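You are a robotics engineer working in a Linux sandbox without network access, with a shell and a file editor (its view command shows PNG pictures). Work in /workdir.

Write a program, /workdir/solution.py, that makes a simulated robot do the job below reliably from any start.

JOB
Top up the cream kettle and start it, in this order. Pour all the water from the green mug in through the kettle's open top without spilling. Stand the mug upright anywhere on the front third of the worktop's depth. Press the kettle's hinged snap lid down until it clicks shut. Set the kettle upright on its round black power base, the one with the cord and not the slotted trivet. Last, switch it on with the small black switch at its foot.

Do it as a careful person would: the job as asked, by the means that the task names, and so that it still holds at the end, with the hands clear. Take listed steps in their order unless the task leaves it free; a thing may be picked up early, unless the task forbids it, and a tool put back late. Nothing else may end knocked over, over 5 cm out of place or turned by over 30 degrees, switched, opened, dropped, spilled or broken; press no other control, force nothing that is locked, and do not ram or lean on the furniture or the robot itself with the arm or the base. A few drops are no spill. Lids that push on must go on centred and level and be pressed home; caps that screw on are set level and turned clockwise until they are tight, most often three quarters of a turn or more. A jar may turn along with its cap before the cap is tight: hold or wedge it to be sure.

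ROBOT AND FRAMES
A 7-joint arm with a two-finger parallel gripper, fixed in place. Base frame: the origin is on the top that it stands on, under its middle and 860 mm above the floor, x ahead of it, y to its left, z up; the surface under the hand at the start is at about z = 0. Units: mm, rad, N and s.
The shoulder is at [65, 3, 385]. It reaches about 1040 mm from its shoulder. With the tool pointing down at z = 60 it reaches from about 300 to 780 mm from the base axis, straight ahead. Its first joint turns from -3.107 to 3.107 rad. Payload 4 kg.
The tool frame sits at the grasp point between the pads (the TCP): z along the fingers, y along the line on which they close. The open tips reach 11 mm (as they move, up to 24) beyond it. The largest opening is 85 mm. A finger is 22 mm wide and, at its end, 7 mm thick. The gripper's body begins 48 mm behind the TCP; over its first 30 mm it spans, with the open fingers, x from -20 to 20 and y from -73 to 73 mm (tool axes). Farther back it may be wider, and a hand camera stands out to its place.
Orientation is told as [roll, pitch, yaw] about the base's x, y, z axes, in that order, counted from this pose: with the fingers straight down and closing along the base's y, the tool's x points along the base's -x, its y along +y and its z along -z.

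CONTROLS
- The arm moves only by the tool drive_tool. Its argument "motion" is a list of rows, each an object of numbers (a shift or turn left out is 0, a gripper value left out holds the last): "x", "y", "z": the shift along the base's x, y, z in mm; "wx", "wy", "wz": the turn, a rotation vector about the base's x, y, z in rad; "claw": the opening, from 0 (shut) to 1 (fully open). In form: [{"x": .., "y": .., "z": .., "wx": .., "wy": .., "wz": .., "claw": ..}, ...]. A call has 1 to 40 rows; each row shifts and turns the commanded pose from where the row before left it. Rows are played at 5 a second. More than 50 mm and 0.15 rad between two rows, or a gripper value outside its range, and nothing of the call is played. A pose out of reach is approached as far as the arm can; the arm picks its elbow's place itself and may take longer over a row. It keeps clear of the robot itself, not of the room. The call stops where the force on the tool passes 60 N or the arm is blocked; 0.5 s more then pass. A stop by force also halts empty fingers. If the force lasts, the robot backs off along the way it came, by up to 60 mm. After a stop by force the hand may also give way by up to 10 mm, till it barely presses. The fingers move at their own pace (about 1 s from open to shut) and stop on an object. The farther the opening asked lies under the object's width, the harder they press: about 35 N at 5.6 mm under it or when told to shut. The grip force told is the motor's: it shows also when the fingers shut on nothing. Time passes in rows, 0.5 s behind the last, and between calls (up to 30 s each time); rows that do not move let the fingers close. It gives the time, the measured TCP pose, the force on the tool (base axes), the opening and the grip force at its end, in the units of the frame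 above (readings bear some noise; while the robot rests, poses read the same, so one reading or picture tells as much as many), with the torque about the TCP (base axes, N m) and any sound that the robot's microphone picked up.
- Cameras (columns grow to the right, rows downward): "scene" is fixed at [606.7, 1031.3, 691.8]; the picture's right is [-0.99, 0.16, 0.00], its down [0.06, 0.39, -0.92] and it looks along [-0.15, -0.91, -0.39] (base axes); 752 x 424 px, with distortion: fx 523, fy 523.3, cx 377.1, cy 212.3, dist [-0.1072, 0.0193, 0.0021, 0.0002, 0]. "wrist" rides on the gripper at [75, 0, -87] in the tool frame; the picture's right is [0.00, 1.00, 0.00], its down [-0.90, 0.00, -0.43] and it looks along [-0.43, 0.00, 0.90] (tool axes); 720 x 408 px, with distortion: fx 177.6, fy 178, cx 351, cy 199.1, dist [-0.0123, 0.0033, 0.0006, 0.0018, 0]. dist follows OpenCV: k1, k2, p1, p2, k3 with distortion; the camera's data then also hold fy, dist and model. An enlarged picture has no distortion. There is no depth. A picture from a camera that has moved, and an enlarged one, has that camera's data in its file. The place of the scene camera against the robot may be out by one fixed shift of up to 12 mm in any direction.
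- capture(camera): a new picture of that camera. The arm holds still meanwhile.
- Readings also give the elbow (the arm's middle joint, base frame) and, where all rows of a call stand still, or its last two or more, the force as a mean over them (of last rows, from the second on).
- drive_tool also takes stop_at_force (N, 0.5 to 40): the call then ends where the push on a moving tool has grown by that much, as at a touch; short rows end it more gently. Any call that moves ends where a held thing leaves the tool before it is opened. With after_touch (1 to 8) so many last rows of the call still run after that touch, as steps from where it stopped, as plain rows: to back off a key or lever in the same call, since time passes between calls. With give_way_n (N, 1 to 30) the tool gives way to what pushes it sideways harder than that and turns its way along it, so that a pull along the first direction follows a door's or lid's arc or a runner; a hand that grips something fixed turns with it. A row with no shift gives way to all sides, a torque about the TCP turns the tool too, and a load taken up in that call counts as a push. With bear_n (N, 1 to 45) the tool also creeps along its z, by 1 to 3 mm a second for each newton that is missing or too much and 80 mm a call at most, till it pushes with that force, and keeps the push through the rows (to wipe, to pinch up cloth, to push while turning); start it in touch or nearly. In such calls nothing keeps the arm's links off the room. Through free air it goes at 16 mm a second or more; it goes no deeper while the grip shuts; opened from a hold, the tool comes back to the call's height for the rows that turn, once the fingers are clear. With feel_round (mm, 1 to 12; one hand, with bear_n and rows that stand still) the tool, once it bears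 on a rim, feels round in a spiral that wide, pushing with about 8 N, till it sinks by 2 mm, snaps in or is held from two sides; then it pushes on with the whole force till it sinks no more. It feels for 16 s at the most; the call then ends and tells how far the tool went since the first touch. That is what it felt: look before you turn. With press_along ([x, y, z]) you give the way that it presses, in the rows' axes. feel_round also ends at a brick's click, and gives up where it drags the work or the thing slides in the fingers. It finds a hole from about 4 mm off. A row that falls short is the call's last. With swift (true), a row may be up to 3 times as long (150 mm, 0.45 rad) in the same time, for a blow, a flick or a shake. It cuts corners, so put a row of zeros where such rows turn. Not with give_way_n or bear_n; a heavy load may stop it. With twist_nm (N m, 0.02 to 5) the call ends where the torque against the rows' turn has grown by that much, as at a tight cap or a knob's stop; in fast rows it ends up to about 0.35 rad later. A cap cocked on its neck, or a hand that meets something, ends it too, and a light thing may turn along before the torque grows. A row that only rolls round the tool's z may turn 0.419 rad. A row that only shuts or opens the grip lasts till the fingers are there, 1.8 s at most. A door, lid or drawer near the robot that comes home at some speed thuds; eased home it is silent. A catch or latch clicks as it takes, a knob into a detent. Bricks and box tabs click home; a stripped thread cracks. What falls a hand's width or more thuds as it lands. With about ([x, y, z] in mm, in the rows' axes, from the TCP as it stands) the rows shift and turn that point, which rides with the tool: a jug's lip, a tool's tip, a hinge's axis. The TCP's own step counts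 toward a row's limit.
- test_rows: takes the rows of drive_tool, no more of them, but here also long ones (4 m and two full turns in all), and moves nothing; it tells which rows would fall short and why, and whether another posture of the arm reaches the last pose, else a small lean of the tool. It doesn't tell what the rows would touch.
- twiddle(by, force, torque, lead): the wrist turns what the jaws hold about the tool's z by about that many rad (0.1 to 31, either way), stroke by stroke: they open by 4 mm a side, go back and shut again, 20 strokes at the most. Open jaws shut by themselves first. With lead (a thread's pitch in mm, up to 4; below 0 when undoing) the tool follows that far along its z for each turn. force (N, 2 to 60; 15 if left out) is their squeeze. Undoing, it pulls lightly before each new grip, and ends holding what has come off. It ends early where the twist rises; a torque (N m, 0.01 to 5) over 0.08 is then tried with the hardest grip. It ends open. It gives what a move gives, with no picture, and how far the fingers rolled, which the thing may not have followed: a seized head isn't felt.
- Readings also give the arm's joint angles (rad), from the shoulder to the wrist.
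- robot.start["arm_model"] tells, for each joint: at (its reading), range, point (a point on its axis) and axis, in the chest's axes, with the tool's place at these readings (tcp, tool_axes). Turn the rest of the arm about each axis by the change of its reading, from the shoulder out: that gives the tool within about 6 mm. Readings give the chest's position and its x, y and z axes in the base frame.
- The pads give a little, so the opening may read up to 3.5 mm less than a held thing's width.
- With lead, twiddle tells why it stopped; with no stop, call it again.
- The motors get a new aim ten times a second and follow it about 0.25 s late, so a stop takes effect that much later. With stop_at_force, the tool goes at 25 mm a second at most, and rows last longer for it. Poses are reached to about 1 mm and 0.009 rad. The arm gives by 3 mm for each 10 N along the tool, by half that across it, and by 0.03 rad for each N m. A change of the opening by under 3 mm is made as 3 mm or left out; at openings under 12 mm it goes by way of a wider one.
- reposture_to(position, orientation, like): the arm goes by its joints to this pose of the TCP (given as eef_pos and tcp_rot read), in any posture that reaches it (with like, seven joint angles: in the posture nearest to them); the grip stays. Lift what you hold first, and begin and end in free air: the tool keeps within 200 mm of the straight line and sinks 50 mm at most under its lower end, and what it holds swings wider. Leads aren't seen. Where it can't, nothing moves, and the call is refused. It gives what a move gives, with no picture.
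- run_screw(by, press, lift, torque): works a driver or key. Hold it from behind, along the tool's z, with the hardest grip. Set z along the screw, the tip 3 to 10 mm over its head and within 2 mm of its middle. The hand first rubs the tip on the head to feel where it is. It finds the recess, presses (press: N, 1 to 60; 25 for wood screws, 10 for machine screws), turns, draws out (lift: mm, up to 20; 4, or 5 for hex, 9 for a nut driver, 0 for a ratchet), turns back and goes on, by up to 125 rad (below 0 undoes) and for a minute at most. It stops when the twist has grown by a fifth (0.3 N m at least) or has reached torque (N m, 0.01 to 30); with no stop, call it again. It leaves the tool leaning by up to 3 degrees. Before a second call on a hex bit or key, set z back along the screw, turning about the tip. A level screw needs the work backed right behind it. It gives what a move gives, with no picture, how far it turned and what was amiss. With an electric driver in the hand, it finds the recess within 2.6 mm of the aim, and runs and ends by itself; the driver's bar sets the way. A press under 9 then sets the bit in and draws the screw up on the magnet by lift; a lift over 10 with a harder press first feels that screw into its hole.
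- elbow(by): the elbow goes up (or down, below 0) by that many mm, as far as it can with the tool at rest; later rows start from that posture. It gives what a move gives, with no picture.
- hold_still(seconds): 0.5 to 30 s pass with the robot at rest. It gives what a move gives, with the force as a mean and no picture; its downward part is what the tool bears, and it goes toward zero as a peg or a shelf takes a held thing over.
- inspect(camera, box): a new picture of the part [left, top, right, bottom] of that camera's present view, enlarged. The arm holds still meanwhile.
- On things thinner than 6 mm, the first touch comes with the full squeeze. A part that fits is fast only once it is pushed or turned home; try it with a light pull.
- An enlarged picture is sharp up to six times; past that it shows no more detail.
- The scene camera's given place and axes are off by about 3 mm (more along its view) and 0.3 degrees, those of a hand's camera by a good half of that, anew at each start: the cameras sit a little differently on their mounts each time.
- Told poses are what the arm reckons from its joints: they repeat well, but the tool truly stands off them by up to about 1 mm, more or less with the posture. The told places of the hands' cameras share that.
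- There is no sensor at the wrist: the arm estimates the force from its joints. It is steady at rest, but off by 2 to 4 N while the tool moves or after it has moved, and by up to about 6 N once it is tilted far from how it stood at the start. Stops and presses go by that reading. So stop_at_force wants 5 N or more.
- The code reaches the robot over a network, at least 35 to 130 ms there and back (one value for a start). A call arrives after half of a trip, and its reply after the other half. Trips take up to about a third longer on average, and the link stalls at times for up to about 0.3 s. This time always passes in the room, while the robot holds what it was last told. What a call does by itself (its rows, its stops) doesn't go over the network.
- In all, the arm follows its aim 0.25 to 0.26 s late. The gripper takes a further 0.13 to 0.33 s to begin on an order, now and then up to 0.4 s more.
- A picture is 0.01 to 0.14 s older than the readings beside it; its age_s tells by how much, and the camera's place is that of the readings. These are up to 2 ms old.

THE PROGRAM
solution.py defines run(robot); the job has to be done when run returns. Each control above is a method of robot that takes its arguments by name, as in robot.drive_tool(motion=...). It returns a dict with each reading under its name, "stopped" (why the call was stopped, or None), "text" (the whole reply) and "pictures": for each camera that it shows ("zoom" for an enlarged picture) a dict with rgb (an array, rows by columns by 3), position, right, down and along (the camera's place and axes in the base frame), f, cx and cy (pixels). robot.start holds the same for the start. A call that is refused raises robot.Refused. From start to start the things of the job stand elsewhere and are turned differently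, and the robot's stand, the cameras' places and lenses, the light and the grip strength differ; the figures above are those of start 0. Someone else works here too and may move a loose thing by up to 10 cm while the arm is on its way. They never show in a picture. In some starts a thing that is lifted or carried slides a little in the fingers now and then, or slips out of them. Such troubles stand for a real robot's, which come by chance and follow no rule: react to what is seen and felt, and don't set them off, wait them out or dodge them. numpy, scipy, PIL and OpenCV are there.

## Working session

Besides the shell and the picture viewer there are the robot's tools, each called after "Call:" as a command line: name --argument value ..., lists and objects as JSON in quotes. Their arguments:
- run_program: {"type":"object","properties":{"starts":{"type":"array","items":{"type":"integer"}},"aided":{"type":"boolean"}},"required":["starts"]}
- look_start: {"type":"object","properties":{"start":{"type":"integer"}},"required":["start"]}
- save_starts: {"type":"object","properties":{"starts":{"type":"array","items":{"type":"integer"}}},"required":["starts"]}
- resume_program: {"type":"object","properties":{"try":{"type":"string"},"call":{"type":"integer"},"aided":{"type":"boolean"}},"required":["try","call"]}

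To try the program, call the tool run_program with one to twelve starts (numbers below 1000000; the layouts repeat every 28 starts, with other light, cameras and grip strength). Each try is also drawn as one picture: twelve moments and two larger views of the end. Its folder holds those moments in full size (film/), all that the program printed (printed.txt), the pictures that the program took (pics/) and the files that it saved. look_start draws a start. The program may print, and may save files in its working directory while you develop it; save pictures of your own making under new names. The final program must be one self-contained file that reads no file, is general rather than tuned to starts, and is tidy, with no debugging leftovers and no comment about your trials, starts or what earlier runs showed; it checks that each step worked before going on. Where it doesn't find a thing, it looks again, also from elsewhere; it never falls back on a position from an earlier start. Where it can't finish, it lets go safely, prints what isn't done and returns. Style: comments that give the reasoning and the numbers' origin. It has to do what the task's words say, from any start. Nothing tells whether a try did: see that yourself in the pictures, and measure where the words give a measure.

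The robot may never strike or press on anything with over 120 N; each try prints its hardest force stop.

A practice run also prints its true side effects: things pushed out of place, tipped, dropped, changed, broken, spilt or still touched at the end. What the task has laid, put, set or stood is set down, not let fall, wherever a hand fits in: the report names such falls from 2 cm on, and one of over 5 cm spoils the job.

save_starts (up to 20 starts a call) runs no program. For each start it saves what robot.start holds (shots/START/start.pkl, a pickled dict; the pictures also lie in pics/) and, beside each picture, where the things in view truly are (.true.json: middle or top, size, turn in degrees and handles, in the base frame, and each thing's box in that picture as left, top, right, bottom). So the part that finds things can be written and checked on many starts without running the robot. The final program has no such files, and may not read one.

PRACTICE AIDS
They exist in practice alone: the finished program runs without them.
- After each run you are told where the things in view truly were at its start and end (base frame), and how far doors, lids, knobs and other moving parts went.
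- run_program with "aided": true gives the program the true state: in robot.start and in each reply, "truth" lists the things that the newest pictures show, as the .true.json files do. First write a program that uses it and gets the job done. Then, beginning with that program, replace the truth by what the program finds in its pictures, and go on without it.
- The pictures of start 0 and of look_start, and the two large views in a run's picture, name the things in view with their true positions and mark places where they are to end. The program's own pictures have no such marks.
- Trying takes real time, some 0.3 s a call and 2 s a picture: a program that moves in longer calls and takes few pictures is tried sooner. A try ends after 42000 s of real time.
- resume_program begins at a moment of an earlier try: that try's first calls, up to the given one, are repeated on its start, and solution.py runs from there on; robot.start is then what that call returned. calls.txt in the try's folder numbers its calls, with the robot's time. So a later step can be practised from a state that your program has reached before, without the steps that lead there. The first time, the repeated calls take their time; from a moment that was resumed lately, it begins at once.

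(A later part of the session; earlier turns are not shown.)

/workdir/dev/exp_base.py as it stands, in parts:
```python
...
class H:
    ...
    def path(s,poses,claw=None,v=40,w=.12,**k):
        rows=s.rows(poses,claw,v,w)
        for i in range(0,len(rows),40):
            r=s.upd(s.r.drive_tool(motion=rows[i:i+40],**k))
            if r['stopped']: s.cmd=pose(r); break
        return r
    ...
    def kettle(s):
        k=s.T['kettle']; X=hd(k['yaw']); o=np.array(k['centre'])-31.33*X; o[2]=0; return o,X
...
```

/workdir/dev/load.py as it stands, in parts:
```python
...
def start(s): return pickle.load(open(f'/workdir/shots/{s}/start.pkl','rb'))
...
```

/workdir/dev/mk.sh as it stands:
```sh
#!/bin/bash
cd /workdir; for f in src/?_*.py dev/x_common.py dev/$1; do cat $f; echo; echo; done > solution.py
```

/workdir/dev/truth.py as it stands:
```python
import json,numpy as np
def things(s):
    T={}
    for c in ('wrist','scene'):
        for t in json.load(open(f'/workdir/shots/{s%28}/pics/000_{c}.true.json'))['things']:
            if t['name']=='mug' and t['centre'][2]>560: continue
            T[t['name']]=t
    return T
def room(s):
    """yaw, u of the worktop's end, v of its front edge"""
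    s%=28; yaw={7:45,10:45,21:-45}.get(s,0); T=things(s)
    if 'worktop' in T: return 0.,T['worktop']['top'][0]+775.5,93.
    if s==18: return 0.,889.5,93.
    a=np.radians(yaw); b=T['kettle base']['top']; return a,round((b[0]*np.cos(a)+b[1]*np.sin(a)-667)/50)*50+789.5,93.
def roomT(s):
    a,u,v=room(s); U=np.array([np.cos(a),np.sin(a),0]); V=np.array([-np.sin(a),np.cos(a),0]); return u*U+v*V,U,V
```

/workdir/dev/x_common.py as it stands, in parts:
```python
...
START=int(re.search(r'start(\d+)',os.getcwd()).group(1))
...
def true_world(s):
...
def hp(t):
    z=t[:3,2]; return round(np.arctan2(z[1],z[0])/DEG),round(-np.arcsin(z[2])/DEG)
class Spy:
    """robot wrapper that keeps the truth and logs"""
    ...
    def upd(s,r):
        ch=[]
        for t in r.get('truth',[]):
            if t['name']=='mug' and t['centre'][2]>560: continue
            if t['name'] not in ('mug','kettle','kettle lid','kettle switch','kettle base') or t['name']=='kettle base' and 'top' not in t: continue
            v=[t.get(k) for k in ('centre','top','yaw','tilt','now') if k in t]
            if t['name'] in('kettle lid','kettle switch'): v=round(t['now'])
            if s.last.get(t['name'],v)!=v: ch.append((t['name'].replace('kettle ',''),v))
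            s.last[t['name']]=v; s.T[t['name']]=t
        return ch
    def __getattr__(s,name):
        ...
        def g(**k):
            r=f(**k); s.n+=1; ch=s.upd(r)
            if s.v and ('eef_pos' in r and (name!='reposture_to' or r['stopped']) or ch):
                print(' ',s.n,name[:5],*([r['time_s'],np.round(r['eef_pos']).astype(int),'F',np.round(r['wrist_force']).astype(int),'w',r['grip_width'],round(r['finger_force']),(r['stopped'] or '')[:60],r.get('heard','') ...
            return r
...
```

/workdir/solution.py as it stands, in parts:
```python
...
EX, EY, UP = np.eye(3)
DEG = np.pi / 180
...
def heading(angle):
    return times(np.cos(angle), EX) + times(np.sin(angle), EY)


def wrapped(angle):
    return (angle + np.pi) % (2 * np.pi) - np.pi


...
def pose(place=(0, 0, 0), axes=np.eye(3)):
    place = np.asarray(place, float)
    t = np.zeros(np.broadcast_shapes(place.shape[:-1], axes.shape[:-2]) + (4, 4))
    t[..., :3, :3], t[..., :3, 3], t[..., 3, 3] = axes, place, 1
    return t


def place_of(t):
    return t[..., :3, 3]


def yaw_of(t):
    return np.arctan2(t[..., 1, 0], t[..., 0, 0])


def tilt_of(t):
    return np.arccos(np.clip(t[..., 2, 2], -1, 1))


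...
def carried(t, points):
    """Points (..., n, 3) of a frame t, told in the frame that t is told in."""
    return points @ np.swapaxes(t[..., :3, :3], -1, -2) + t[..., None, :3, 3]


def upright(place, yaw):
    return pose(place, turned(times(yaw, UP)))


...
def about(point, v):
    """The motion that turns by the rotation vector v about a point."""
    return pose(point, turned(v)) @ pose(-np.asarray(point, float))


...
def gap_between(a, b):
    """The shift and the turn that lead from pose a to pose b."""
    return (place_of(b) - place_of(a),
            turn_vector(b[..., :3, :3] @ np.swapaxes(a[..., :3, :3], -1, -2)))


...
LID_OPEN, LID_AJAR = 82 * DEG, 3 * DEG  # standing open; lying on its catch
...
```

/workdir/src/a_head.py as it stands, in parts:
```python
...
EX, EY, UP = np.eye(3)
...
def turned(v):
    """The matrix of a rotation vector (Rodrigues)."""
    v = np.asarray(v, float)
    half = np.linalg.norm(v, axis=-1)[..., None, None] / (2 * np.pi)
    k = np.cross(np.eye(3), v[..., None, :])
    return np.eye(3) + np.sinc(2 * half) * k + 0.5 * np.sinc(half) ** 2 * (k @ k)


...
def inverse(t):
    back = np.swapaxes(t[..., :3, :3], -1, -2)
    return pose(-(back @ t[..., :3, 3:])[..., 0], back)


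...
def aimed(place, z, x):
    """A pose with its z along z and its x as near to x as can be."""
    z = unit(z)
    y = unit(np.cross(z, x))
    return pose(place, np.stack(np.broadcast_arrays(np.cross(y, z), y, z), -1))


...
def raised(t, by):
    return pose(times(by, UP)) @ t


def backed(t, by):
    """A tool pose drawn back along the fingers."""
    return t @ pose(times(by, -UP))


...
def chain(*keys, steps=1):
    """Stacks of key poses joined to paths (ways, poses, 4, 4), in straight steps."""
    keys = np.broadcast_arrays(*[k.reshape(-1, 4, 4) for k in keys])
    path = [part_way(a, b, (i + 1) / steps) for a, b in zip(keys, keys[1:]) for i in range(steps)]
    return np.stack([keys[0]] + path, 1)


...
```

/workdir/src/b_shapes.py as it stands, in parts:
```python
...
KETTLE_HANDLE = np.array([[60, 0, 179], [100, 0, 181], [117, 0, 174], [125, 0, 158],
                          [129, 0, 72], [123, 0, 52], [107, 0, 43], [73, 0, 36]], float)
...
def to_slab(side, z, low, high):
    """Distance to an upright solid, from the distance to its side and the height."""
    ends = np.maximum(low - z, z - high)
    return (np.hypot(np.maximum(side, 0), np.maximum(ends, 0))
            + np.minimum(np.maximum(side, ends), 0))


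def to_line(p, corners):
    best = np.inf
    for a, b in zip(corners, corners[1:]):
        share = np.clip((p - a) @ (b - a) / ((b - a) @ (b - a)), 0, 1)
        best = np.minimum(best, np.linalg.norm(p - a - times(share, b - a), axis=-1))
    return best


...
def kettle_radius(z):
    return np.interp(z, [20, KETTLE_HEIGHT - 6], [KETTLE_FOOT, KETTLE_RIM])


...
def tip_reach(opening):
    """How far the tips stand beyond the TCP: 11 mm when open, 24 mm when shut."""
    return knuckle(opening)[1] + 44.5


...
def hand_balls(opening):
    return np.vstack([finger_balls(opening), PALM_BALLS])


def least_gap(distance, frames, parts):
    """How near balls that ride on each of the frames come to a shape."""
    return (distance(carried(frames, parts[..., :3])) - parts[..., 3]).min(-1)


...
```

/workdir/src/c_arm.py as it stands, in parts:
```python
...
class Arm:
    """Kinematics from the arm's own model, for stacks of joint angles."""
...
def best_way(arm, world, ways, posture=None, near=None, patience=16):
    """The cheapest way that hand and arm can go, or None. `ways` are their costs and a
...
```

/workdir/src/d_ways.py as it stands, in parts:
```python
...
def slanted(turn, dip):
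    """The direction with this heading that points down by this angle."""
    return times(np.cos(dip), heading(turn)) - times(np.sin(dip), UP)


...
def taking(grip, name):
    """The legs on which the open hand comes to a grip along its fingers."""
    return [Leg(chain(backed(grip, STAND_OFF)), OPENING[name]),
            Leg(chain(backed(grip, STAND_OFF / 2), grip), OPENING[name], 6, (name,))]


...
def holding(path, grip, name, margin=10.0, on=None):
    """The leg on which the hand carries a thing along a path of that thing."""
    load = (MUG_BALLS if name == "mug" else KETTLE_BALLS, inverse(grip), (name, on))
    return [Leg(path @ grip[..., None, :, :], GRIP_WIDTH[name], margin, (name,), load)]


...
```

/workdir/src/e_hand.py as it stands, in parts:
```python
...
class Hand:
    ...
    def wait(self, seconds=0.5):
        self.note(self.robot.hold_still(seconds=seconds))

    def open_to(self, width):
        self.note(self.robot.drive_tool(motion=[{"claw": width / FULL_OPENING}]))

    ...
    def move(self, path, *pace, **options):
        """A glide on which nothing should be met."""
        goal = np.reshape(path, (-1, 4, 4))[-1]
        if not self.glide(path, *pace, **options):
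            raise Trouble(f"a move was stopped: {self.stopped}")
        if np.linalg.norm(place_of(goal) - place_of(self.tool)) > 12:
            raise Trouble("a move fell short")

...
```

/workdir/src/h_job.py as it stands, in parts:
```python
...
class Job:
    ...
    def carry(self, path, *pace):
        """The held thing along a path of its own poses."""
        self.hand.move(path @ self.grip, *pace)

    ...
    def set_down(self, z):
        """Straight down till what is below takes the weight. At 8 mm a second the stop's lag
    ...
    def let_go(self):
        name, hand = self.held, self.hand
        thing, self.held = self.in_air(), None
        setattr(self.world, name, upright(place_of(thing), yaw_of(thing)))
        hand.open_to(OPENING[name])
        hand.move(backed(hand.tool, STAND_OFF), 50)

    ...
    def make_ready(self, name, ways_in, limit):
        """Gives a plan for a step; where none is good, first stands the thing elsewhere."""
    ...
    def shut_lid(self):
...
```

```bash
cd /workdir; cat > dev/tru.py <<'E'
# ---- truth poses (dev only)
from scipy.optimize import least_squares
def truth_pose(T,name,guess=None):
    t=T.get(name if name!='base' else 'kettle base')
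    if t is None: return None
    if name=='base':
        if 'top' not in t: return None
        return upright(np.array(t['top'])*[1,1,0],0)
    off,zc,hd={'mug':(19,47.5,[72.8,0,56]),'kettle':(31.33,98,[125.3,0,113])}[name]
    y=t['yaw']*DEG; g=upright(np.array(t['centre'])-off*heading(y)-zc*UP,y)
    if t['tilt']==0 and name=='mug': return g
    if guess is not None and t['tilt']>20: g=guess
    A=[[off,0,zc],hd]; B=[t['centre'],t['handles'][0]]
    if name=='kettle':
        for k,a in (('kettle lid',[61.5,0,199]),('kettle switch',[36,-62.4,22])):
            if k in T: A.append(a); B.append(T[k]['pivot'])
    A=np.array(A,float); B=np.array(B,float)
    P=lambda x: pose(x[:3])@about(place_of(g),x[3:]/100)@g
    def res(x):
        p=P(x); r=[(carried(p,A)-B).ravel(),[(tilt_of(p)/DEG-t['tilt'])*(.3 if t['tilt'] else 1)],[wrapped(yaw_of(p)-y)/DEG*(.7 if t['tilt']<60 else 0)]]
        r.append(gap_between(guess if guess is not None else g,p)[1]/DEG*.03)
        return np.concatenate(r)
    return P(least_squares(res,np.full(6,.01)).x)
def merged(*replies):
    T={}
    for r in replies:
        for t in r.get('truth',[]):
            if t['name']=='mug' and t['centre'][2]>560 and abs(t['size'][2]-95)>1: continue
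            if t['name']=='kettle base' and 'top' not in t: T['base body']=t; continue
            T[t['name']]=t
    return T
E
cat > dev/stub.py <<'E'
exec(open('/workdir/dev/tru.py').read())
def packed(p):
    p=dict(p); p['rgb']=cv2.imencode('.png',np.ascontiguousarray(p['rgb']))[1]; return p
class Eyes:
    def __init__(s,robot,hand): s.r=robot; s.h=hand; s.n=0; s.W=true_world(START); s.T={}; s.rec=None; os.makedirs('looks',exist_ok=True)
    def look(s):
        a=s.r.capture(camera='wrist'); b=s.r.capture(camera='scene'); s.T=merged(a,b); s.n+=1
        s.rec=dict(pics={'wrist':packed(a['pictures']['wrist']),'scene':packed(b['pictures']['scene'])},tool=s.h.tool,q=s.h.q,width=s.h.width,T=s.T,calls=[],call=s.r.n,by=[f.name for f in __import__('traceback').extract_stack()[-5:-1]])
        s.log()
    def log(s,*c):
        if s.rec is None: return
        if c: s.rec['calls'].append(c)
        pickle.dump(s.rec,open(f'look{s.n:02d}.pkl','wb'))
    def room(s,g): s.log('room',g); return s.W.room
    def find(s,name,w):
        p=truth_pose(s.T,name); s.log('find',name,getattr(w,name),w.lid,p)
        if p is None or tilt_of(p)>8*DEG: return None
        return upright(place_of(p),yaw_of(p))
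    def in_hand(s,name,g):
        p=truth_pose(s.T,name,g); s.log('in_hand',name,g,p)
        if p is not None:
            d=gap_between(g@pose(50*UP),p@pose(50*UP)); print('   hold',name,'d',d[0].round(),(d[1]/DEG).round(),'tilt',round(tilt_of(p)/DEG),file=s.r.f)
        return p
    def lid(s,w):
        a=s.T['kettle lid']['now']*DEG if 'kettle lid' in s.T else w.lid; s.log('lid',a); return LID_OPEN if a>.7 else LID_AJAR
    def tall(s,w):
        s.log('tall'); return s.W.tall
_run=run
def run(robot):
    R=Spy(robot); t=time.time()
    try: _run(R)
    finally: print('calls',R.n,'real %.0f cpu %.0f'%(time.time()-t,time.process_time())); R.f.close()
E
python3 - <<'E'
s=open('/workdir/dev/x_common.py').read()
s=s.replace("if t['name']=='mug' and t['centre'][2]>560: continue","if t['name']=='mug' and t['centre'][2]>560 and abs(t['size'][2]-95)>1: continue")
s=s.replace("print(' ',s.n,name[:5],","print(' ',s.n,sys._getframe(3).f_code.co_name[:9],name[:5],")
open('/workdir/dev/x_common.py','w').write(s)
import json,glob
for f in glob.glob('/workdir/shots/6/pics/*scene.true.json'):
    print([t for t in json.load(open(f))['things'] if t['name']=='mug'])
E
dev/mk.sh stub.py; python3 -m py_compile solution.py
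```

```text
[{'name': 'mug', 'centre': [370.0, 28.0, 48.0], 'size': [116.0, 78.0, 95.0], 'yaw': -172.0, 'tilt': 0, 'foot_top_z': [0.0, 95.0], 'handles': [[317.0, 20.0, 56.0]], 'box': [387, 310, 459, 383]}]
```

Call:
run_program --starts '[0,3]' --aided true

```text
start 0: the program ran to its end; ended at 192 s after 121 calls; force stops 0; side effects: kettle is still touched; picture: runs/016_start0/film.png
truly, at the start (base frame, mm): mug middle [357.0, 17.0, 48.0], turned 138.0 degrees; kettle middle [621.0, -1.0, 98.0], turned 155.0 degrees; worktop top [114.0, -32.0, 0.0], turned 180.0 degrees; kettle lid middle [601.0, 8.0, 256.0], turned to 81.9 degrees (shut 0.0, open 82.0); kettle base top [767.0, -496.0, 17.0], turned 180.0 degrees; kettle switch middle [640.0, 97.0, 22.0], turned to -0.0 degrees (shut 0.0, open 14.0)
truly, at the end (base frame, mm): mug middle [261.0, -41.0, 48.0], turned -79.0 degrees; kettle middle [730.0, -481.0, 118.0], turned 162.0 degrees; worktop top [114.0, -32.0, 0.0], turned 180.0 degrees; kettle lid middle [758.0, -493.0, 218.0], turned to -0.0 degrees (shut 0.0, open 82.0); kettle switch middle [735.0, -380.0, 45.0], turned to 0.0 degrees (shut 0.0, open 14.0); aubergine middle [569.0, -350.0, 62.0], turned -168.0 degrees; kettle base plug middle [600.0, -631.0, 160.0], turned 180.0 degrees; kettle base cord middle [625.0, -604.0, 38.0]; kettle base middle [767.0, -496.0, 12.0], turned 160.0 degrees; trivet middle [470.0, -525.0, 9.0], turned 180.0 degrees; aubergine middle [549.0, -235.0, 63.0], turned 172.0 degrees; wooden board middle [520.0, -290.0, 11.0], turned -177.0 degrees; onion middle [395.0, -350.0, 61.0], turned 180.0 degrees; garlic bulb middle [390.0, -240.0, 48.0], turned 180.0 degrees; serving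 bowl middle [230.0, -515.0, 38.0], turned 180.0 degrees
truly, parts that move: kettle lid turns from 0 (shut) to 82 (open) degrees: 81.9 at the start, -0 to 81.9 on the way, -0 at the end; kettle switch turns from 0 (shut) to 14 (open) degrees: -0 at the start, -0 to -0 on the way, 0 at the end; kitchen scale tare button slides from 0 (shut) to 2 (open) mm: -0 at the start, -0 to -0 on the way, -0 at the end; top wide drawer slides from 0 (shut) to 380 (open) mm: 0 at the start, 0 to 0 on the way, 0 at the end
Trying to set the kettle on its base: a move fell short.
Trying to set the kettle on its base: there is no clear way to put the kettle down.
Trying to set the kettle on its base: there is no clear way to put the kettle down.
Trying to set the kettle on its base: there is no clear way to put the kettle down.
Trying to set the kettle on its base: there is no clear way to put the kettle down.
Trying to set the kettle on its base: there is no clear way to put the kettle down.
Not done: set the kettle on its base; switch it on
calls 121 real 425 cpu 26

start 3: the program ran to its end; ended at 229 s after 134 calls; force stops 0; side effects: none; picture: runs/016_start3/film.png
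truly, at the start (base frame, mm): mug middle [308.0, -72.0, 48.0], turned -132.0 degrees; kettle middle [699.0, -8.0, 98.0], turned -176.0 degrees; kettle lid middle [677.0, -10.0, 256.0], turned to 81.9 degrees (shut 0.0, open 82.0); kettle base top [667.0, -496.0, 17.0], turned 180.0 degrees; kettle switch middle [668.0, 86.0, 22.0], turned to -0.0 degrees (shut 0.0, open 14.0)
truly, at the end (base frame, mm): mug middle [335.0, -42.0, 48.0], turned -98.0 degrees; kettle middle [640.0, -480.0, 114.0], turned 156.0 degrees; kettle lid middle [665.0, -492.0, 215.0], turned to -0.0 degrees (shut 0.0, open 82.0); kettle switch middle [656.0, -383.0, 29.0], turned to 14.0 degrees (shut 0.0, open 14.0); aubergine middle [469.0, -350.0, 62.0], turned -168.0 degrees; kettle base middle [667.0, -496.0, 12.0], turned 160.0 degrees; aubergine middle [449.0, -235.0, 63.0], turned 172.0 degrees; wooden board middle [420.0, -290.0, 11.0], turned -177.0 degrees; kettle base plug middle [500.0, -631.0, 160.0], turned 180.0 degrees; kettle base cord middle [525.0, -604.0, 38.0]; trivet middle [370.0, -525.0, 9.0], turned 180.0 degrees; onion middle [295.0, -350.0, 61.0], turned 180.0 degrees; garlic bulb middle [290.0, -240.0, 48.0], turned 180.0 degrees; top wide drawer middle [562.0, -96.0, -128.0], slid to 0.0 (shut 0.0, open 380.0)
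truly, parts that move: kettle lid turns from 0 (shut) to 82 (open) degrees: 81.9 at the start, -0 to 81.9 on the way, -0 at the end; kettle switch turns from 0 (shut) to 14 (open) degrees: -0 at the start, -0 to 14 on the way, 14 at the end; top wide drawer slides from 0 (shut) to 380 (open) mm: 0 at the start, 0 to 0 on the way, 0 at the end; kitchen scale tare button slides from 0 (shut) to 2 (open) mm: -0 at the start, -0 to -0 on the way, -0 at the end
Done.
calls 134 real 455 cpu 21
```

```bash
cd /workdir; ls runs/016_start0 | head -50 | tr '\n' ' '; tail -42 runs/016_start0/spy.txt | cut -c1-230; echo; tail -38 runs/016_start3/spy.txt | cut -c1-230
```

```text
calls.txt film film.png look01.pkl look02.pkl look03.pkl look04.pkl look05.pkl look06.pkl look07.pkl look08.pkl look09.pkl look10.pkl look11.pkl look12.pkl look13.pkl look14.pkl look15.pkl look16.pkl look17.pkl look18.pkl look19.pkl look20.pkl look21.pkl look22.pkl look23.pkl look24.pkl look25.pkl look26.pkl look27.pkl looks pics printed.txt solution.py spy.txt   53 put_down drive 102.7 [259 -26  77] F [ 1  0 -1] w 77.2 31 stopped in row 5: the force on the tool changed by as much a  [(mug, [[261, -41, 48], -79, 0])]
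  54 put_down drive 103.7 [259 -26  77] F [2 0 2] w 85.2 0   
  55 let_go drive 106.7 [292 -70 148] F [0 0 3] w 85.2 0   
  60 come_to drive 112.4 [543  37 388] F [0 0 3] w 0.0 28   
  63 shut_lid drive 114.7 [534  39 298] F [1 0 3] w 0.0 28   
  64 shut_lid drive 118.9 [617   1 298] F [0 1 3] w 0.0 28   [(lid, 3)]
  65 shut_lid drive 120.3 [621  -1 359] F [0 1 1] w 0.0 28   
  72 press drive 126.8 [658 -16 278] F [0 0 2] w 0.0 28   
  73 shut_lid drive 132.8 [659 -16 251] F [-1  0  4] w 0.0 25 stopped in row 27: the force on the tool changed by as much  click [(lid, 0)]
  74 press drive 134.6 [658 -15 279] F [1 1 2] w 0.0 28   
  75 retreat drive 136.5 [660 -24 368] F [1 2 1] w 0.0 28   
  78 view repos 142.8 [ 440 -226  493] F [2 2 1] w 0.0 28   [(mug, [[310, -560, 628], 155, 0])]
  79 view repos 144.8 [ 340 -255  477] F [1 2 2] w 0.0 28   [(mug, [[261, -41, 48], -79, 0]), (mug, [[310, -560, 628], 155, 0])]
  80 view drive 146.8 [ 340 -255  477] F [1 2 2] w 85.2 0   [(mug, [[261, -41, 48], -79, 0]), (mug, [[310, -560, 628], 155, 0])]
  81 find_base captu [(mug, [[261, -41, 48], -79, 0]), (mug, [[310, -560, 628], 155, 0])]
  82 find_base captu [(mug, [[261, -41, 48], -79, 0]), (mug, [[310, -560, 628], 155, 0])]
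  83 view repos 149.2 [ 501 -303  497] F [0 2 2] w 85.2 0   [(mug, [[261, -41, 48], -79, 0]), (mug, [[310, -560, 628], 155, 0])]
  84 view repos 151.4 [ 662 -309  407] F [0 2 0] w 85.2 0   [(mug, [[261, -41, 48], -79, 0])]
  92 come_to drive 163.7 [551 100 185] F [-1  1  4] w 48.4 0   
  95 grasp drive 165.1 [551 100 185] F [-1  1  4] w 48.4 0   
  96 grasp drive 169.2 [534  39 122] F [1 1 4] w 48.4 0   
  97 seat_kett drive 170.8 [534  38 123] F [ 3 -1  4] w 24.4 34   [(kettle, [[617, 1, 98], 156, 0])]
  98 carry drive 173.4 [534  38 148] F [  1   1 -11] w 27.6 35   [(kettle, [[617, 10, 111], 160, 8])]
  99 carry drive 175.6 [534  39 272] F [  1   0 -13] w 29.2 35   [(kettle, [[615, 13, 229], 161, 12])]
   hold kettle d [-11.  24. -23.] [10.  7.  5.] tilt 12
  102 seat_kett drive 183.6 [ 652 -453  273] F [  0   1 -12] w 32.9 35   [(kettle, [[735, -478, 231], 162, 9])]
  103 check_hol captu [(kettle, [[735, -477, 231], 162, 9])]
   hold kettle d [ -7.  15. -18.] [8. 5. 1.] tilt 9
  105 carry drive 185.9 [ 651 -453  221] F [  0   1 -11] w 33.1 35   [(kettle, [[739, -475, 187], 165, 4])]
  107 check_hol captu [(kettle, [[740, -475, 187], 165, 4])]
   hold kettle d [ 4. 18. -3.] [ 5. -0.  5.] tilt 5
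  108 carry drive 188.0 [ 652 -453  172] F [  0   0 -11] w 33.6 35   [(kettle, [[740, -479, 140], 164, 2])]
  109 check_hol captu [(kettle, [[739, -479, 140], 164, 2])]
   hold kettle d [ 1.  9. -1.] [ 2. -0.  3.] tilt 2
  111 carry drive 189.7 [ 644 -453  152] F [ 0  0 -8] w 33.6 35   [(kettle, [[730, -481, 118], 162, 2])]
  112 recover captu [(kettle, [[730, -481, 117], 162, 2])]
  113 recover captu [(kettle, [[730, -481, 118], 162, 2])]
   hold kettle d [ 3.  7. -1.] [ 2. -1.  2.] tilt 2
   hold kettle d [0. 0. 0.] [ 0. -0.  0.] tilt 2
   hold kettle d [-0. -0. -0.] [ 0.  0. -0.] tilt 2
   hold kettle d [ 0. -0.  0.] [-0. -0. -0.] tilt 2
   hold kettle d [ 0.  0. -0.] [0. 0. 0.] tilt 2

  74 press drive 125.7 [741  -3 280] F [-1 -1  0] w 0.0 25   
  75 shut_lid drive 132.0 [742  -3 253] F [-2 -1  0] w 0.0 24 stopped in row 29: the force on the tool changed by as much  click [(lid, 0)]
  76 press drive 133.8 [742  -4 279] F [-1 -1  0] w 0.0 24   
  77 retreat drive 135.7 [729 -29 366] F [-2 -1 -1] w 0.0 25   
  80 view repos 143.1 [ 484 -297  496] F [0 1 0] w 0.0 24   [(mug, [[210, -560, 628], 155, 0])]
  81 view repos 145.6 [ 349 -348  515] F [ 0  0 -1] w 0.0 25   [(mug, [[335, -42, 48], -98, 0]), (mug, [[210, -560, 628], 155, 0])]
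  82 view drive 147.5 [ 350 -348  514] F [ 0  0 -1] w 85.3 0   [(mug, [[335, -42, 48], -98, 0]), (mug, [[210, -560, 628], 155, 0])]
  83 find_base captu [(mug, [[335, -42, 48], -98, 0]), (mug, [[210, -560, 628], 155, 0])]
  84 find_base captu [(mug, [[335, -42, 48], -98, 0]), (mug, [[210, -560, 628], 155, 0])]
  85 view repos 150.1 [ 518 -209  446] F [-1 -3  0] w 85.3 0   [(mug, [[335, -42, 48], -98, 0])]
  87 view repos 154.4 [ 571 -425  405] F [-2  0  0] w 85.3 0   [(mug, [[210, -560, 628], 155, 0])]
  88 find_base captu [(mug, [[335, -42, 48], -98, 0]), (mug, [[210, -560, 628], 155, 0])]
  89 find_base captu [(mug, [[335, -42, 48], -98, 0]), (mug, [[210, -560, 628], 155, 0])]
  90 come_to repos 157.7 [ 606 -271  326] F [-1  0  0] w 85.3 0   [(mug, [[335, -42, 48], -98, 0])]
  96 come_to drive 168.2 [586  58 170] F [ 3 -1 -3] w 48.3 0   
  99 grasp drive 169.5 [586  58 170] F [ 2 -1 -3] w 48.3 0   
  100 grasp drive 173.7 [604 -16 123] F [ 0  0 -2] w 48.3 0   
  101 seat_kett drive 175.2 [605 -15 123] F [2 2 0] w 23.9 33   [(kettle, [[696, -8, 98], -176, 0])]
  102 carry drive 177.3 [603 -16 148] F [  1   0 -15] w 26.9 34   [(kettle, [[690, -6, 110], -174, 7])]
  103 carry drive 179.5 [606 -14 273] F [  2   0 -20] w 30.9 34   [(kettle, [[685, 0, 222], -171, 16])]
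  105 check_hol captu [(kettle, [[684, 0, 222], -171, 16])]
   hold kettle d [-30.  13. -32.] [ 5. 16.  4.] tilt 16
  106 seat_kett drive 187.0 [ 557 -444  279] F [  1  -2 -17] w 33.6 34   [(kettle, [[640, -474, 241], 159, 7])]
   hold kettle d [ -1.  15. -12.] [6. 3. 3.] tilt 7
  109 carry drive 189.6 [ 557 -444  218] F [  2   0 -18] w 34.0 34   [(kettle, [[641, -475, 185], 159, 3])]
   hold kettle d [ 4. 13. -2.] [ 4. -0.  4.] tilt 4
  112 carry drive 191.7 [ 556 -444  170] F [  2  -2 -19] w 34.4 34   [(kettle, [[640, -478, 139], 158, 2])]
   hold kettle d [ 3.  8. -1.] [ 2. -1.  3.] tilt 2
  115 carry drive 193.2 [ 556 -443  170] F [  2  -1 -18] w 34.4 34   [(kettle, [[639, -481, 139], 156, 1])]
  116 seat_kett drive 194.5 [ 556 -443  155] F [  2   0 -17] w 34.4 34   [(kettle, [[639, -480, 125], 157, 1])]
  117 seat_kett drive 197.6 [ 557 -443  144] F [  4  -1 -14] w 34.4 34 stopped in row 13: the force on the tool changed by as much   [(kettle, [[640, -481, 114], 156, 1])]
  118 seat_kett drive 200.4 [ 555 -442  141] F [ 2 -1 -3] w 48.7 0   [(kettle, [[640, -480, 114], 156, 0])]
  119 let_go drive 203.6 [ 588 -361  160] F [ 2  0 -2] w 48.7 0   
  128 come_to drive 217.5 [ 621 -363  171] F [ 0  0 -1] w 0.0 26   
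  131 press drive 219.8 [ 656 -379   88] F [ 0 -1 -3] w 0.0 26   
  132 switch_on drive 225.4 [ 655 -379   57] F [0 1 1] w 0.0 26 stopped in row 25: the force on the tool changed by as much  click [(switch, 14)]
  133 press drive 227.2 [ 656 -378   88] F [ 0 -1 -2] w 0.0 26   
  134 retreat drive 229.1 [ 622 -363  170] F [-1  1 -2] w 0.0 26   
```

View /workdir/runs/016_start0/film.png

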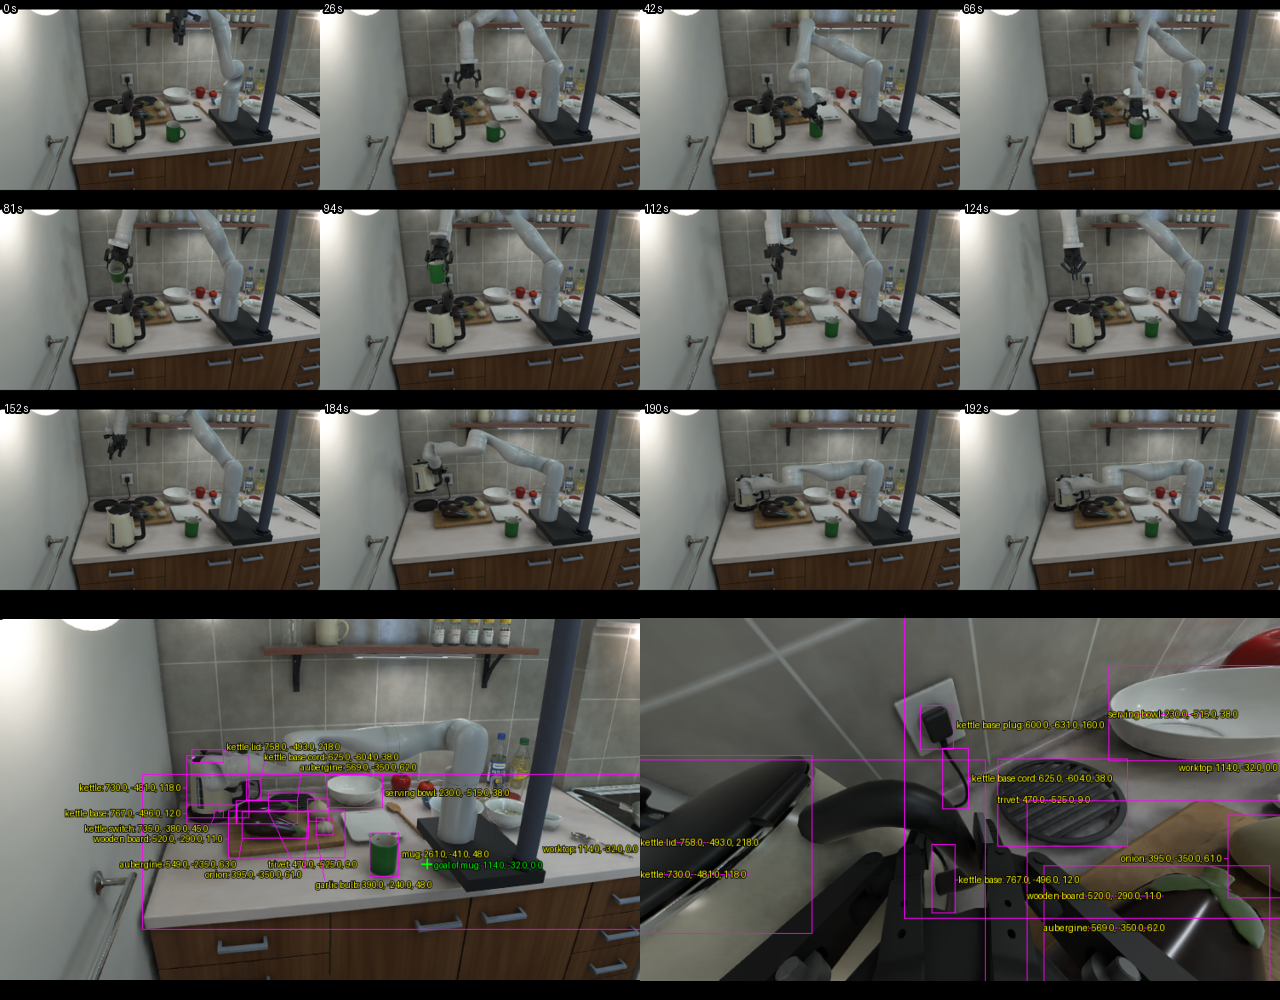

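```bash
cd /workdir; export OMP_NUM_THREADS=1 OPENBLAS_NUM_THREADS=1; cat > dev/t10.py <<'E'
exec(open('/workdir/dev/load.py').read())
def fork(side,out,dip,roll,z,deep=2):
    x=np.interp(z,[72,158],[129,125])
    return backed(aimed([x,0,z],slanted(side*(90+out)*DEG,dip*DEG),UP)@upright((0,0,0),side*roll*DEG),-deep)
g=fork(1,0,20,30,116); print(g[:3,:3])
print('value: body / handle clearance; lowest z of hand')
for roll in (0,25,35,45):
  for dip in (10,20,32,44):
    s=22/np.cos(dip*DEG)
    g=fork(1,0,dip,roll,116); c=g[:3,1]; 
    # the opening at which the pads' edges touch the bar
    ws=np.arange(20,85,.5); 
    def gap(w):
        P=np.array([[x,sy*w/2,zz] for x in np.linspace(-11,11,5) for sy in(-1,1) for zz in np.linspace(tip_reach(w)-37,tip_reach(w),20)])
        return (to_line(carried(g,P),KETTLE_HANDLE)-12).min()
    w=ws[np.argmax([gap(w)>0 for w in ws])]; op=min(85,w+20/np.cos(roll*DEG))
    row=[]
    for z in (100,108,116,124):
        g=fork(1,0,dip,roll,z); gs=np.array([backed(g,b) for b in (0,10,20,30,50)]); B=hand_balls(op)
        body=least_gap(lambda p:to_slab(np.hypot(p[...,0],p[...,1])-kettle_radius(p[...,2]),p[...,2],0,196),gs,B).min()
        hd=least_gap(lambda p:to_line(p,KETTLE_HANDLE)-12,gs,B).min()
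        row.append('%3d/%3d/%3d'%(body,hd,least_gap(lambda p:p[...,2],gs,B).min()))
    print('roll',roll,'dip',dip,'w',w,'open',round(op),*row,sep='  ')
E
python3 dev/t10.py; for d in runs/011* runs/013* runs/009*; do echo -n "$d "; grep -o "w 7[678]\.[0-9] [0-9]*" $d/spy.txt | head -1; done 2>/dev/null | tr '\n' ';'
```

```text
[[ 0.5   0.87  0.  ]
 [ 0.3  -0.17  0.94]
 [ 0.81 -0.47 -0.34]]
value: body / handle clearance; lowest z of hand
roll  0  dip  10  w  25.5  open  46    6/ 10/ 59    6/ 10/ 67    7/ 10/ 75    7/ 10/ 83
roll  0  dip  20  w  25.5  open  46    6/ 10/ 76    6/ 10/ 84    7/ 10/ 92    7/ 10/100
roll  0  dip  32  w  25.5  open  46    6/ 10/ 79    6/ 10/ 87    6/ 10/ 95    7/ 10/103
roll  0  dip  44  w  25.5  open  46    5/ 10/ 77    5/ 10/ 85    5/ 10/ 93    6/  7/101
roll  25  dip  10  w  39.0  open  61    3/ 11/ 59    3/ 11/ 67    3/ 11/ 75    4/ 11/ 83
roll  25  dip  20  w  39.0  open  61    2/ 11/ 70    2/ 11/ 78    2/ 11/ 86    3/  6/ 94
roll  25  dip  32  w  39.0  open  61    1/  9/ 69    1/  9/ 77    1/  5/ 85    2/ -1/ 93
roll  25  dip  44  w  39.5  open  62    0/  4/ 69    0/  2/ 77    0/ -3/ 85    1/ -8/ 93
roll  35  dip  10  w  47.5  open  72    4/ 11/ 58    4/ 11/ 66    4/ 11/ 74    5/  6/ 82
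roll  35  dip  20  w  47.5  open  72    2/ 10/ 64    2/  8/ 72    3/  3/ 80    3/  0/ 88
roll  35  dip  32  w  48.0  open  72    0/  7/ 64    1/  1/ 72    1/ -5/ 80    1/-11/ 88
roll  35  dip  44  w  48.5  open  73    0/ -2/ 65    0/ -8/ 73    0/-14/ 81    0/-14/ 89
roll  45  dip  10  w  60.0  open  85    7/ 10/ 47    7/ 10/ 55    8/  5/ 63    8/  0/ 71
roll  45  dip  20  w  60.5  open  85    5/  5/ 56    5/  0/ 64    5/ -2/ 72    6/ -6/ 80
roll  45  dip  32  w  61.0  open  85    3/ -3/ 59    3/-10/ 67    3/-14/ 75    4/-16/ 83
roll  45  dip  44  w  58.5  open  85    2/-13/ 62    2/-16/ 70    3/-15/ 78    3/-18/ 86
runs/011_start123 runs/011_start151 w 78.8 38;runs/011_start179 w 77.5 38;runs/011_start207 w 77.5 32;runs/011_start235 w 78.3 42;runs/011_start95 w 77.7 41;runs/013_start263 w 77.1 35;runs/013_start291 w 77.5 35;runs/013_start319 w 77.5 22;runs/013_start347 w 77.5 37;runs/013_start375 w 77.2 36;runs/013_start403 w 77.5 28;runs/009_start11 runs/009_start39 runs/009_start67 
```

```bash
cd /workdir; export OMP_NUM_THREADS=1 OPENBLAS_NUM_THREADS=1; python3 - <<'E'
s=open('dev/t10.py').read()
s=s.replace("return backed(aimed([x,0,z],slanted(side*(90+out)*DEG,dip*DEG),UP)@upright((0,0,0),side*roll*DEG),-deep)","return backed(pose([x,0,z],turned(roll*DEG*EY))@aimed([0,0,0],slanted(side*(90+out)*DEG,dip*DEG),UP),-deep)")
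s=s.replace("(10,20,32,44)","(10,20,32,44,56)").replace("(0,25,35,45)","(20,30,40)").replace("(100,108,116,124)","(100,108,116,124,132)").replace("w+20/","w+18/")
s=s.replace("print('roll',roll,","print(hp(g),'roll',roll,")
open('dev/t10.py','w').write(s)
E
python3 dev/t10.py
```

```text
[[ 0.47  0.87 -0.17]
 [ 0.34 -0.    0.94]
 [ 0.81 -0.5  -0.3 ]]
value: body / handle clearance; lowest z of hand
(93, 9)  roll  20  dip  10  w  35.5  open  55    6/ 10/ 57    7/ 10/ 65    7/ 10/ 73    8/ 10/ 81    8/  9/ 89
(97, 19)  roll  20  dip  20  w  36.5  open  56    8/ 10/ 73    8/ 10/ 81    9/ 10/ 89    9/ 10/ 97   10/  5/105
(102, 30)  roll  20  dip  32  w  38.0  open  57   10/  8/ 70   10/  8/ 78   10/  8/ 86   11/  5/ 94   11/  0/102
(108, 41)  roll  20  dip  44  w  41.0  open  60   10/  5/ 68   11/  5/ 76   11/  4/ 84   11/  0/ 92   12/ -4/100
(117, 51)  roll  20  dip  56  w  46.0  open  65   10/  0/ 67   10/ -1/ 75   10/ -3/ 83   11/ -6/ 91   11/ -9/ 99
(95, 9)  roll  30  dip  10  w  43.0  open  64    8/ 10/ 57    8/ 10/ 65    9/ 10/ 73    9/ 10/ 81   10/  5/ 89
(100, 17)  roll  30  dip  20  w  44.5  open  65   11/ 10/ 67   11/ 10/ 75   11/ 10/ 83   12/  6/ 91   12/  2/ 99
(107, 27)  roll  30  dip  32  w  47.0  open  68   13/  7/ 65   13/  7/ 73   14/  5/ 81   14/  0/ 89   15/ -2/ 97
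(116, 37)  roll  30  dip  44  w  52.0  open  73   11/  4/ 63   12/  4/ 71   12/  0/ 79   13/ -4/ 87   13/ -8/ 95
(127, 46)  roll  30  dip  56  w  58.5  open  79    9/ -2/ 62   10/ -3/ 70   10/ -6/ 78   10/-10/ 86   11/-12/ 94
(96, 8)  roll  40  dip  10  w  53.5  open  77   12/ 10/ 51   12/ 10/ 59   12/ 10/ 67   13/  5/ 75   13/  0/ 83
(103, 15)  roll  40  dip  20  w  55.5  open  79   15/ 10/ 55   15/ 10/ 63   16/  8/ 71   16/  3/ 79   16/ -2/ 87
(112, 24)  roll  40  dip  32  w  59.5  open  83   13/  7/ 58   13/  5/ 66   14/  2/ 74   14/  0/ 82   14/ -5/ 90
(122, 32)  roll  40  dip  44  w  67.5  open  85   12/  1/ 57   12/  0/ 65   13/ -4/ 73   13/ -4/ 81   13/ -8/ 89
(134, 39)  roll  40  dip  56  w  20.0  open  43   20/-13/ 63   20/-13/ 71   21/-13/ 79   21/-15/ 87   22/-17/ 95
```

```bash
cd /workdir; export OMP_NUM_THREADS=1 OPENBLAS_NUM_THREADS=1; cat > dev/x2.py <<'E'
exec(open('/workdir/dev/stub.py').read())
def fork(side,dip,roll,z,deep=2):
    x=np.interp(z,[72,158],[129,125])
    return backed(pose([x,0,z],turned(roll*DEG*EY))@aimed([0,0,0],slanted(side*90*DEG,dip*DEG),UP),-deep)
def touchw(g):
    ws=np.arange(20,85,.5)
    def gap(w):
        P=np.array([[x,sy*w/2,zz] for x in np.linspace(-11,11,5) for sy in(-1,1) for zz in np.linspace(tip_reach(w)-37,tip_reach(w),20)])
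        return (to_line(carried(g,P),KETTLE_HANDLE)-12).min()
    return ws[np.argmax([gap(w)>0 for w in ws])]
def run(robot):
    R=Spy(robot); J=Job(R); h=J.hand; w=J.world=true_world(START); w.tall=None
    K=lambda: truth_pose(R.T,'kettle')
    def ways(w,G):
        def legs(i):
            g=G[i]; up=raised(w.kettle,150)
            return taking(w.kettle@g,'kettle')+holding(chain(raised(w.kettle,25),up,up@upright((0,0,0),.3),up@upright((0,0,0),-.3),steps=2),g,'kettle',4)
        return np.zeros(len(G)),legs
    for dip,roll,z,less in ((20,0,124,30),(20,30,114,4),(20,40,108,4),(32,35,108,4),(20,35,112,1)):
        G=np.array([fork(s,dip,roll,z) for s in(1,-1)]); tw=touchw(G[0]); OPENING['kettle']=min(85,tw+18/np.cos(roll*DEG))
        p=best_way(h.arm,w,ways(w,G),near=h.q)
        if p is None: print('noplan',dip,roll); continue
        J.go(p,OPENING['kettle']); h.move(p.paths[1],40); g=inverse(w.kettle)@h.tool; h.open_to(max(0,tw-less)); o=[f'dip {dip} roll {roll} tw {tw}:']
        def rep():
            d=inverse(K())@h.tool; s,t=gap_between(g,d); o.append(f'w{h.width:.0f} {s.round().astype(int)}{(t/DEG).round().astype(int)}')
        rep(); h.move(p.paths[2][0],40); h.move(p.paths[2][1:3],120); rep(); h.move(p.paths[2][3:],120,.4); h.move(p.paths[2][2],120,.4); h.wait(5); rep()
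        print(*o,'F',h.force,flush=True)
        J.held='kettle'; J.grip=inverse(K())@h.tool; J.eyes.look()
        J.carry(raised(w.kettle,25),60,.2); J.grip=inverse(K())@h.tool; J.carry(raised(w.kettle,25),60,.2); J.set_down(0); J.let_go(); k=K(); w.kettle=upright(place_of(k)*[1,1,0],yaw_of(k))
E
cat > dev/t14.py <<'E'
exec(open('/workdir/dev/load.py').read())
src=open('/workdir/dev/x2.py').read(); exec(src[src.index('def fork'):src.index('def run')])
for s in (11,0,3,5,9):
    arm=Arm(start(s)); w=true_world(s); OPENING['kettle']=75
    G=np.array([fork(k,20,35,112) for k in(1,-1)])
    def legs(i):
            g=G[i]; up=raised(w.kettle,150)
            return taking(w.kettle@g,'kettle')+holding(chain(raised(w.kettle,25),up,up@upright((0,0,0),.3),up@upright((0,0,0),-.3),steps=2),g,'kettle',4)
    p=best_way(arm,w,(np.zeros(2),legs)); print(s,p and p.cost)
E
python3 dev/t14.py; dev/mk.sh x2.py
```

```text
11 None
0 None
3 0.2475588601052096
5 None
9 None
```

```bash
cd /workdir; python3 - <<'E'
s=open('dev/x2.py').read()
s=s.replace("        p=best_way(h.arm,w,ways(w,G),near=h.q)\n        if p is None: print('noplan',dip,roll); continue\n","        op=OPENING['kettle']; OPENING['kettle']=48\n        def W(w):\n            OPENING['kettle']=op; c,l=ways(w,G); L=l(np.arange(2)); OPENING['kettle']=48\n            return c,lambda i:[x._replace(path=x.path[i],load=x.load and (x.load[0],x.load[1][i],x.load[2])) for x in L]\n        w.lid=0 if w.lid<1 else w.lid\n        if w.lid: J.shut_lid()\n        p=J.make_ready('kettle',W,1.0); OPENING['kettle']=op\n")
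open('dev/x2.py','w').write(s)
s=open('dev/x_common.py').read()
s=s.replace("if t['name']=='mug' and t['centre'][2]>560 and abs(t['size'][2]-95)>1: continue","if t['name']=='mug' and t['centre'][2]>560 and t['yaw']%45==20 and t['centre'][2]==628: continue")
open('dev/x_common.py','w').write(s)
s=open('dev/tru.py').read()
s=s.replace("t['centre'][2]>560 and abs(t['size'][2]-95)>1","t['centre'][2]==628")
open('dev/tru.py','w').write(s)
E
sed -i "s/t\['centre'\]\[2\]>560 and t\['yaw'\]%45==20 and //" dev/x_common.py; dev/mk.sh x2.py
```

```text
(no output)
```

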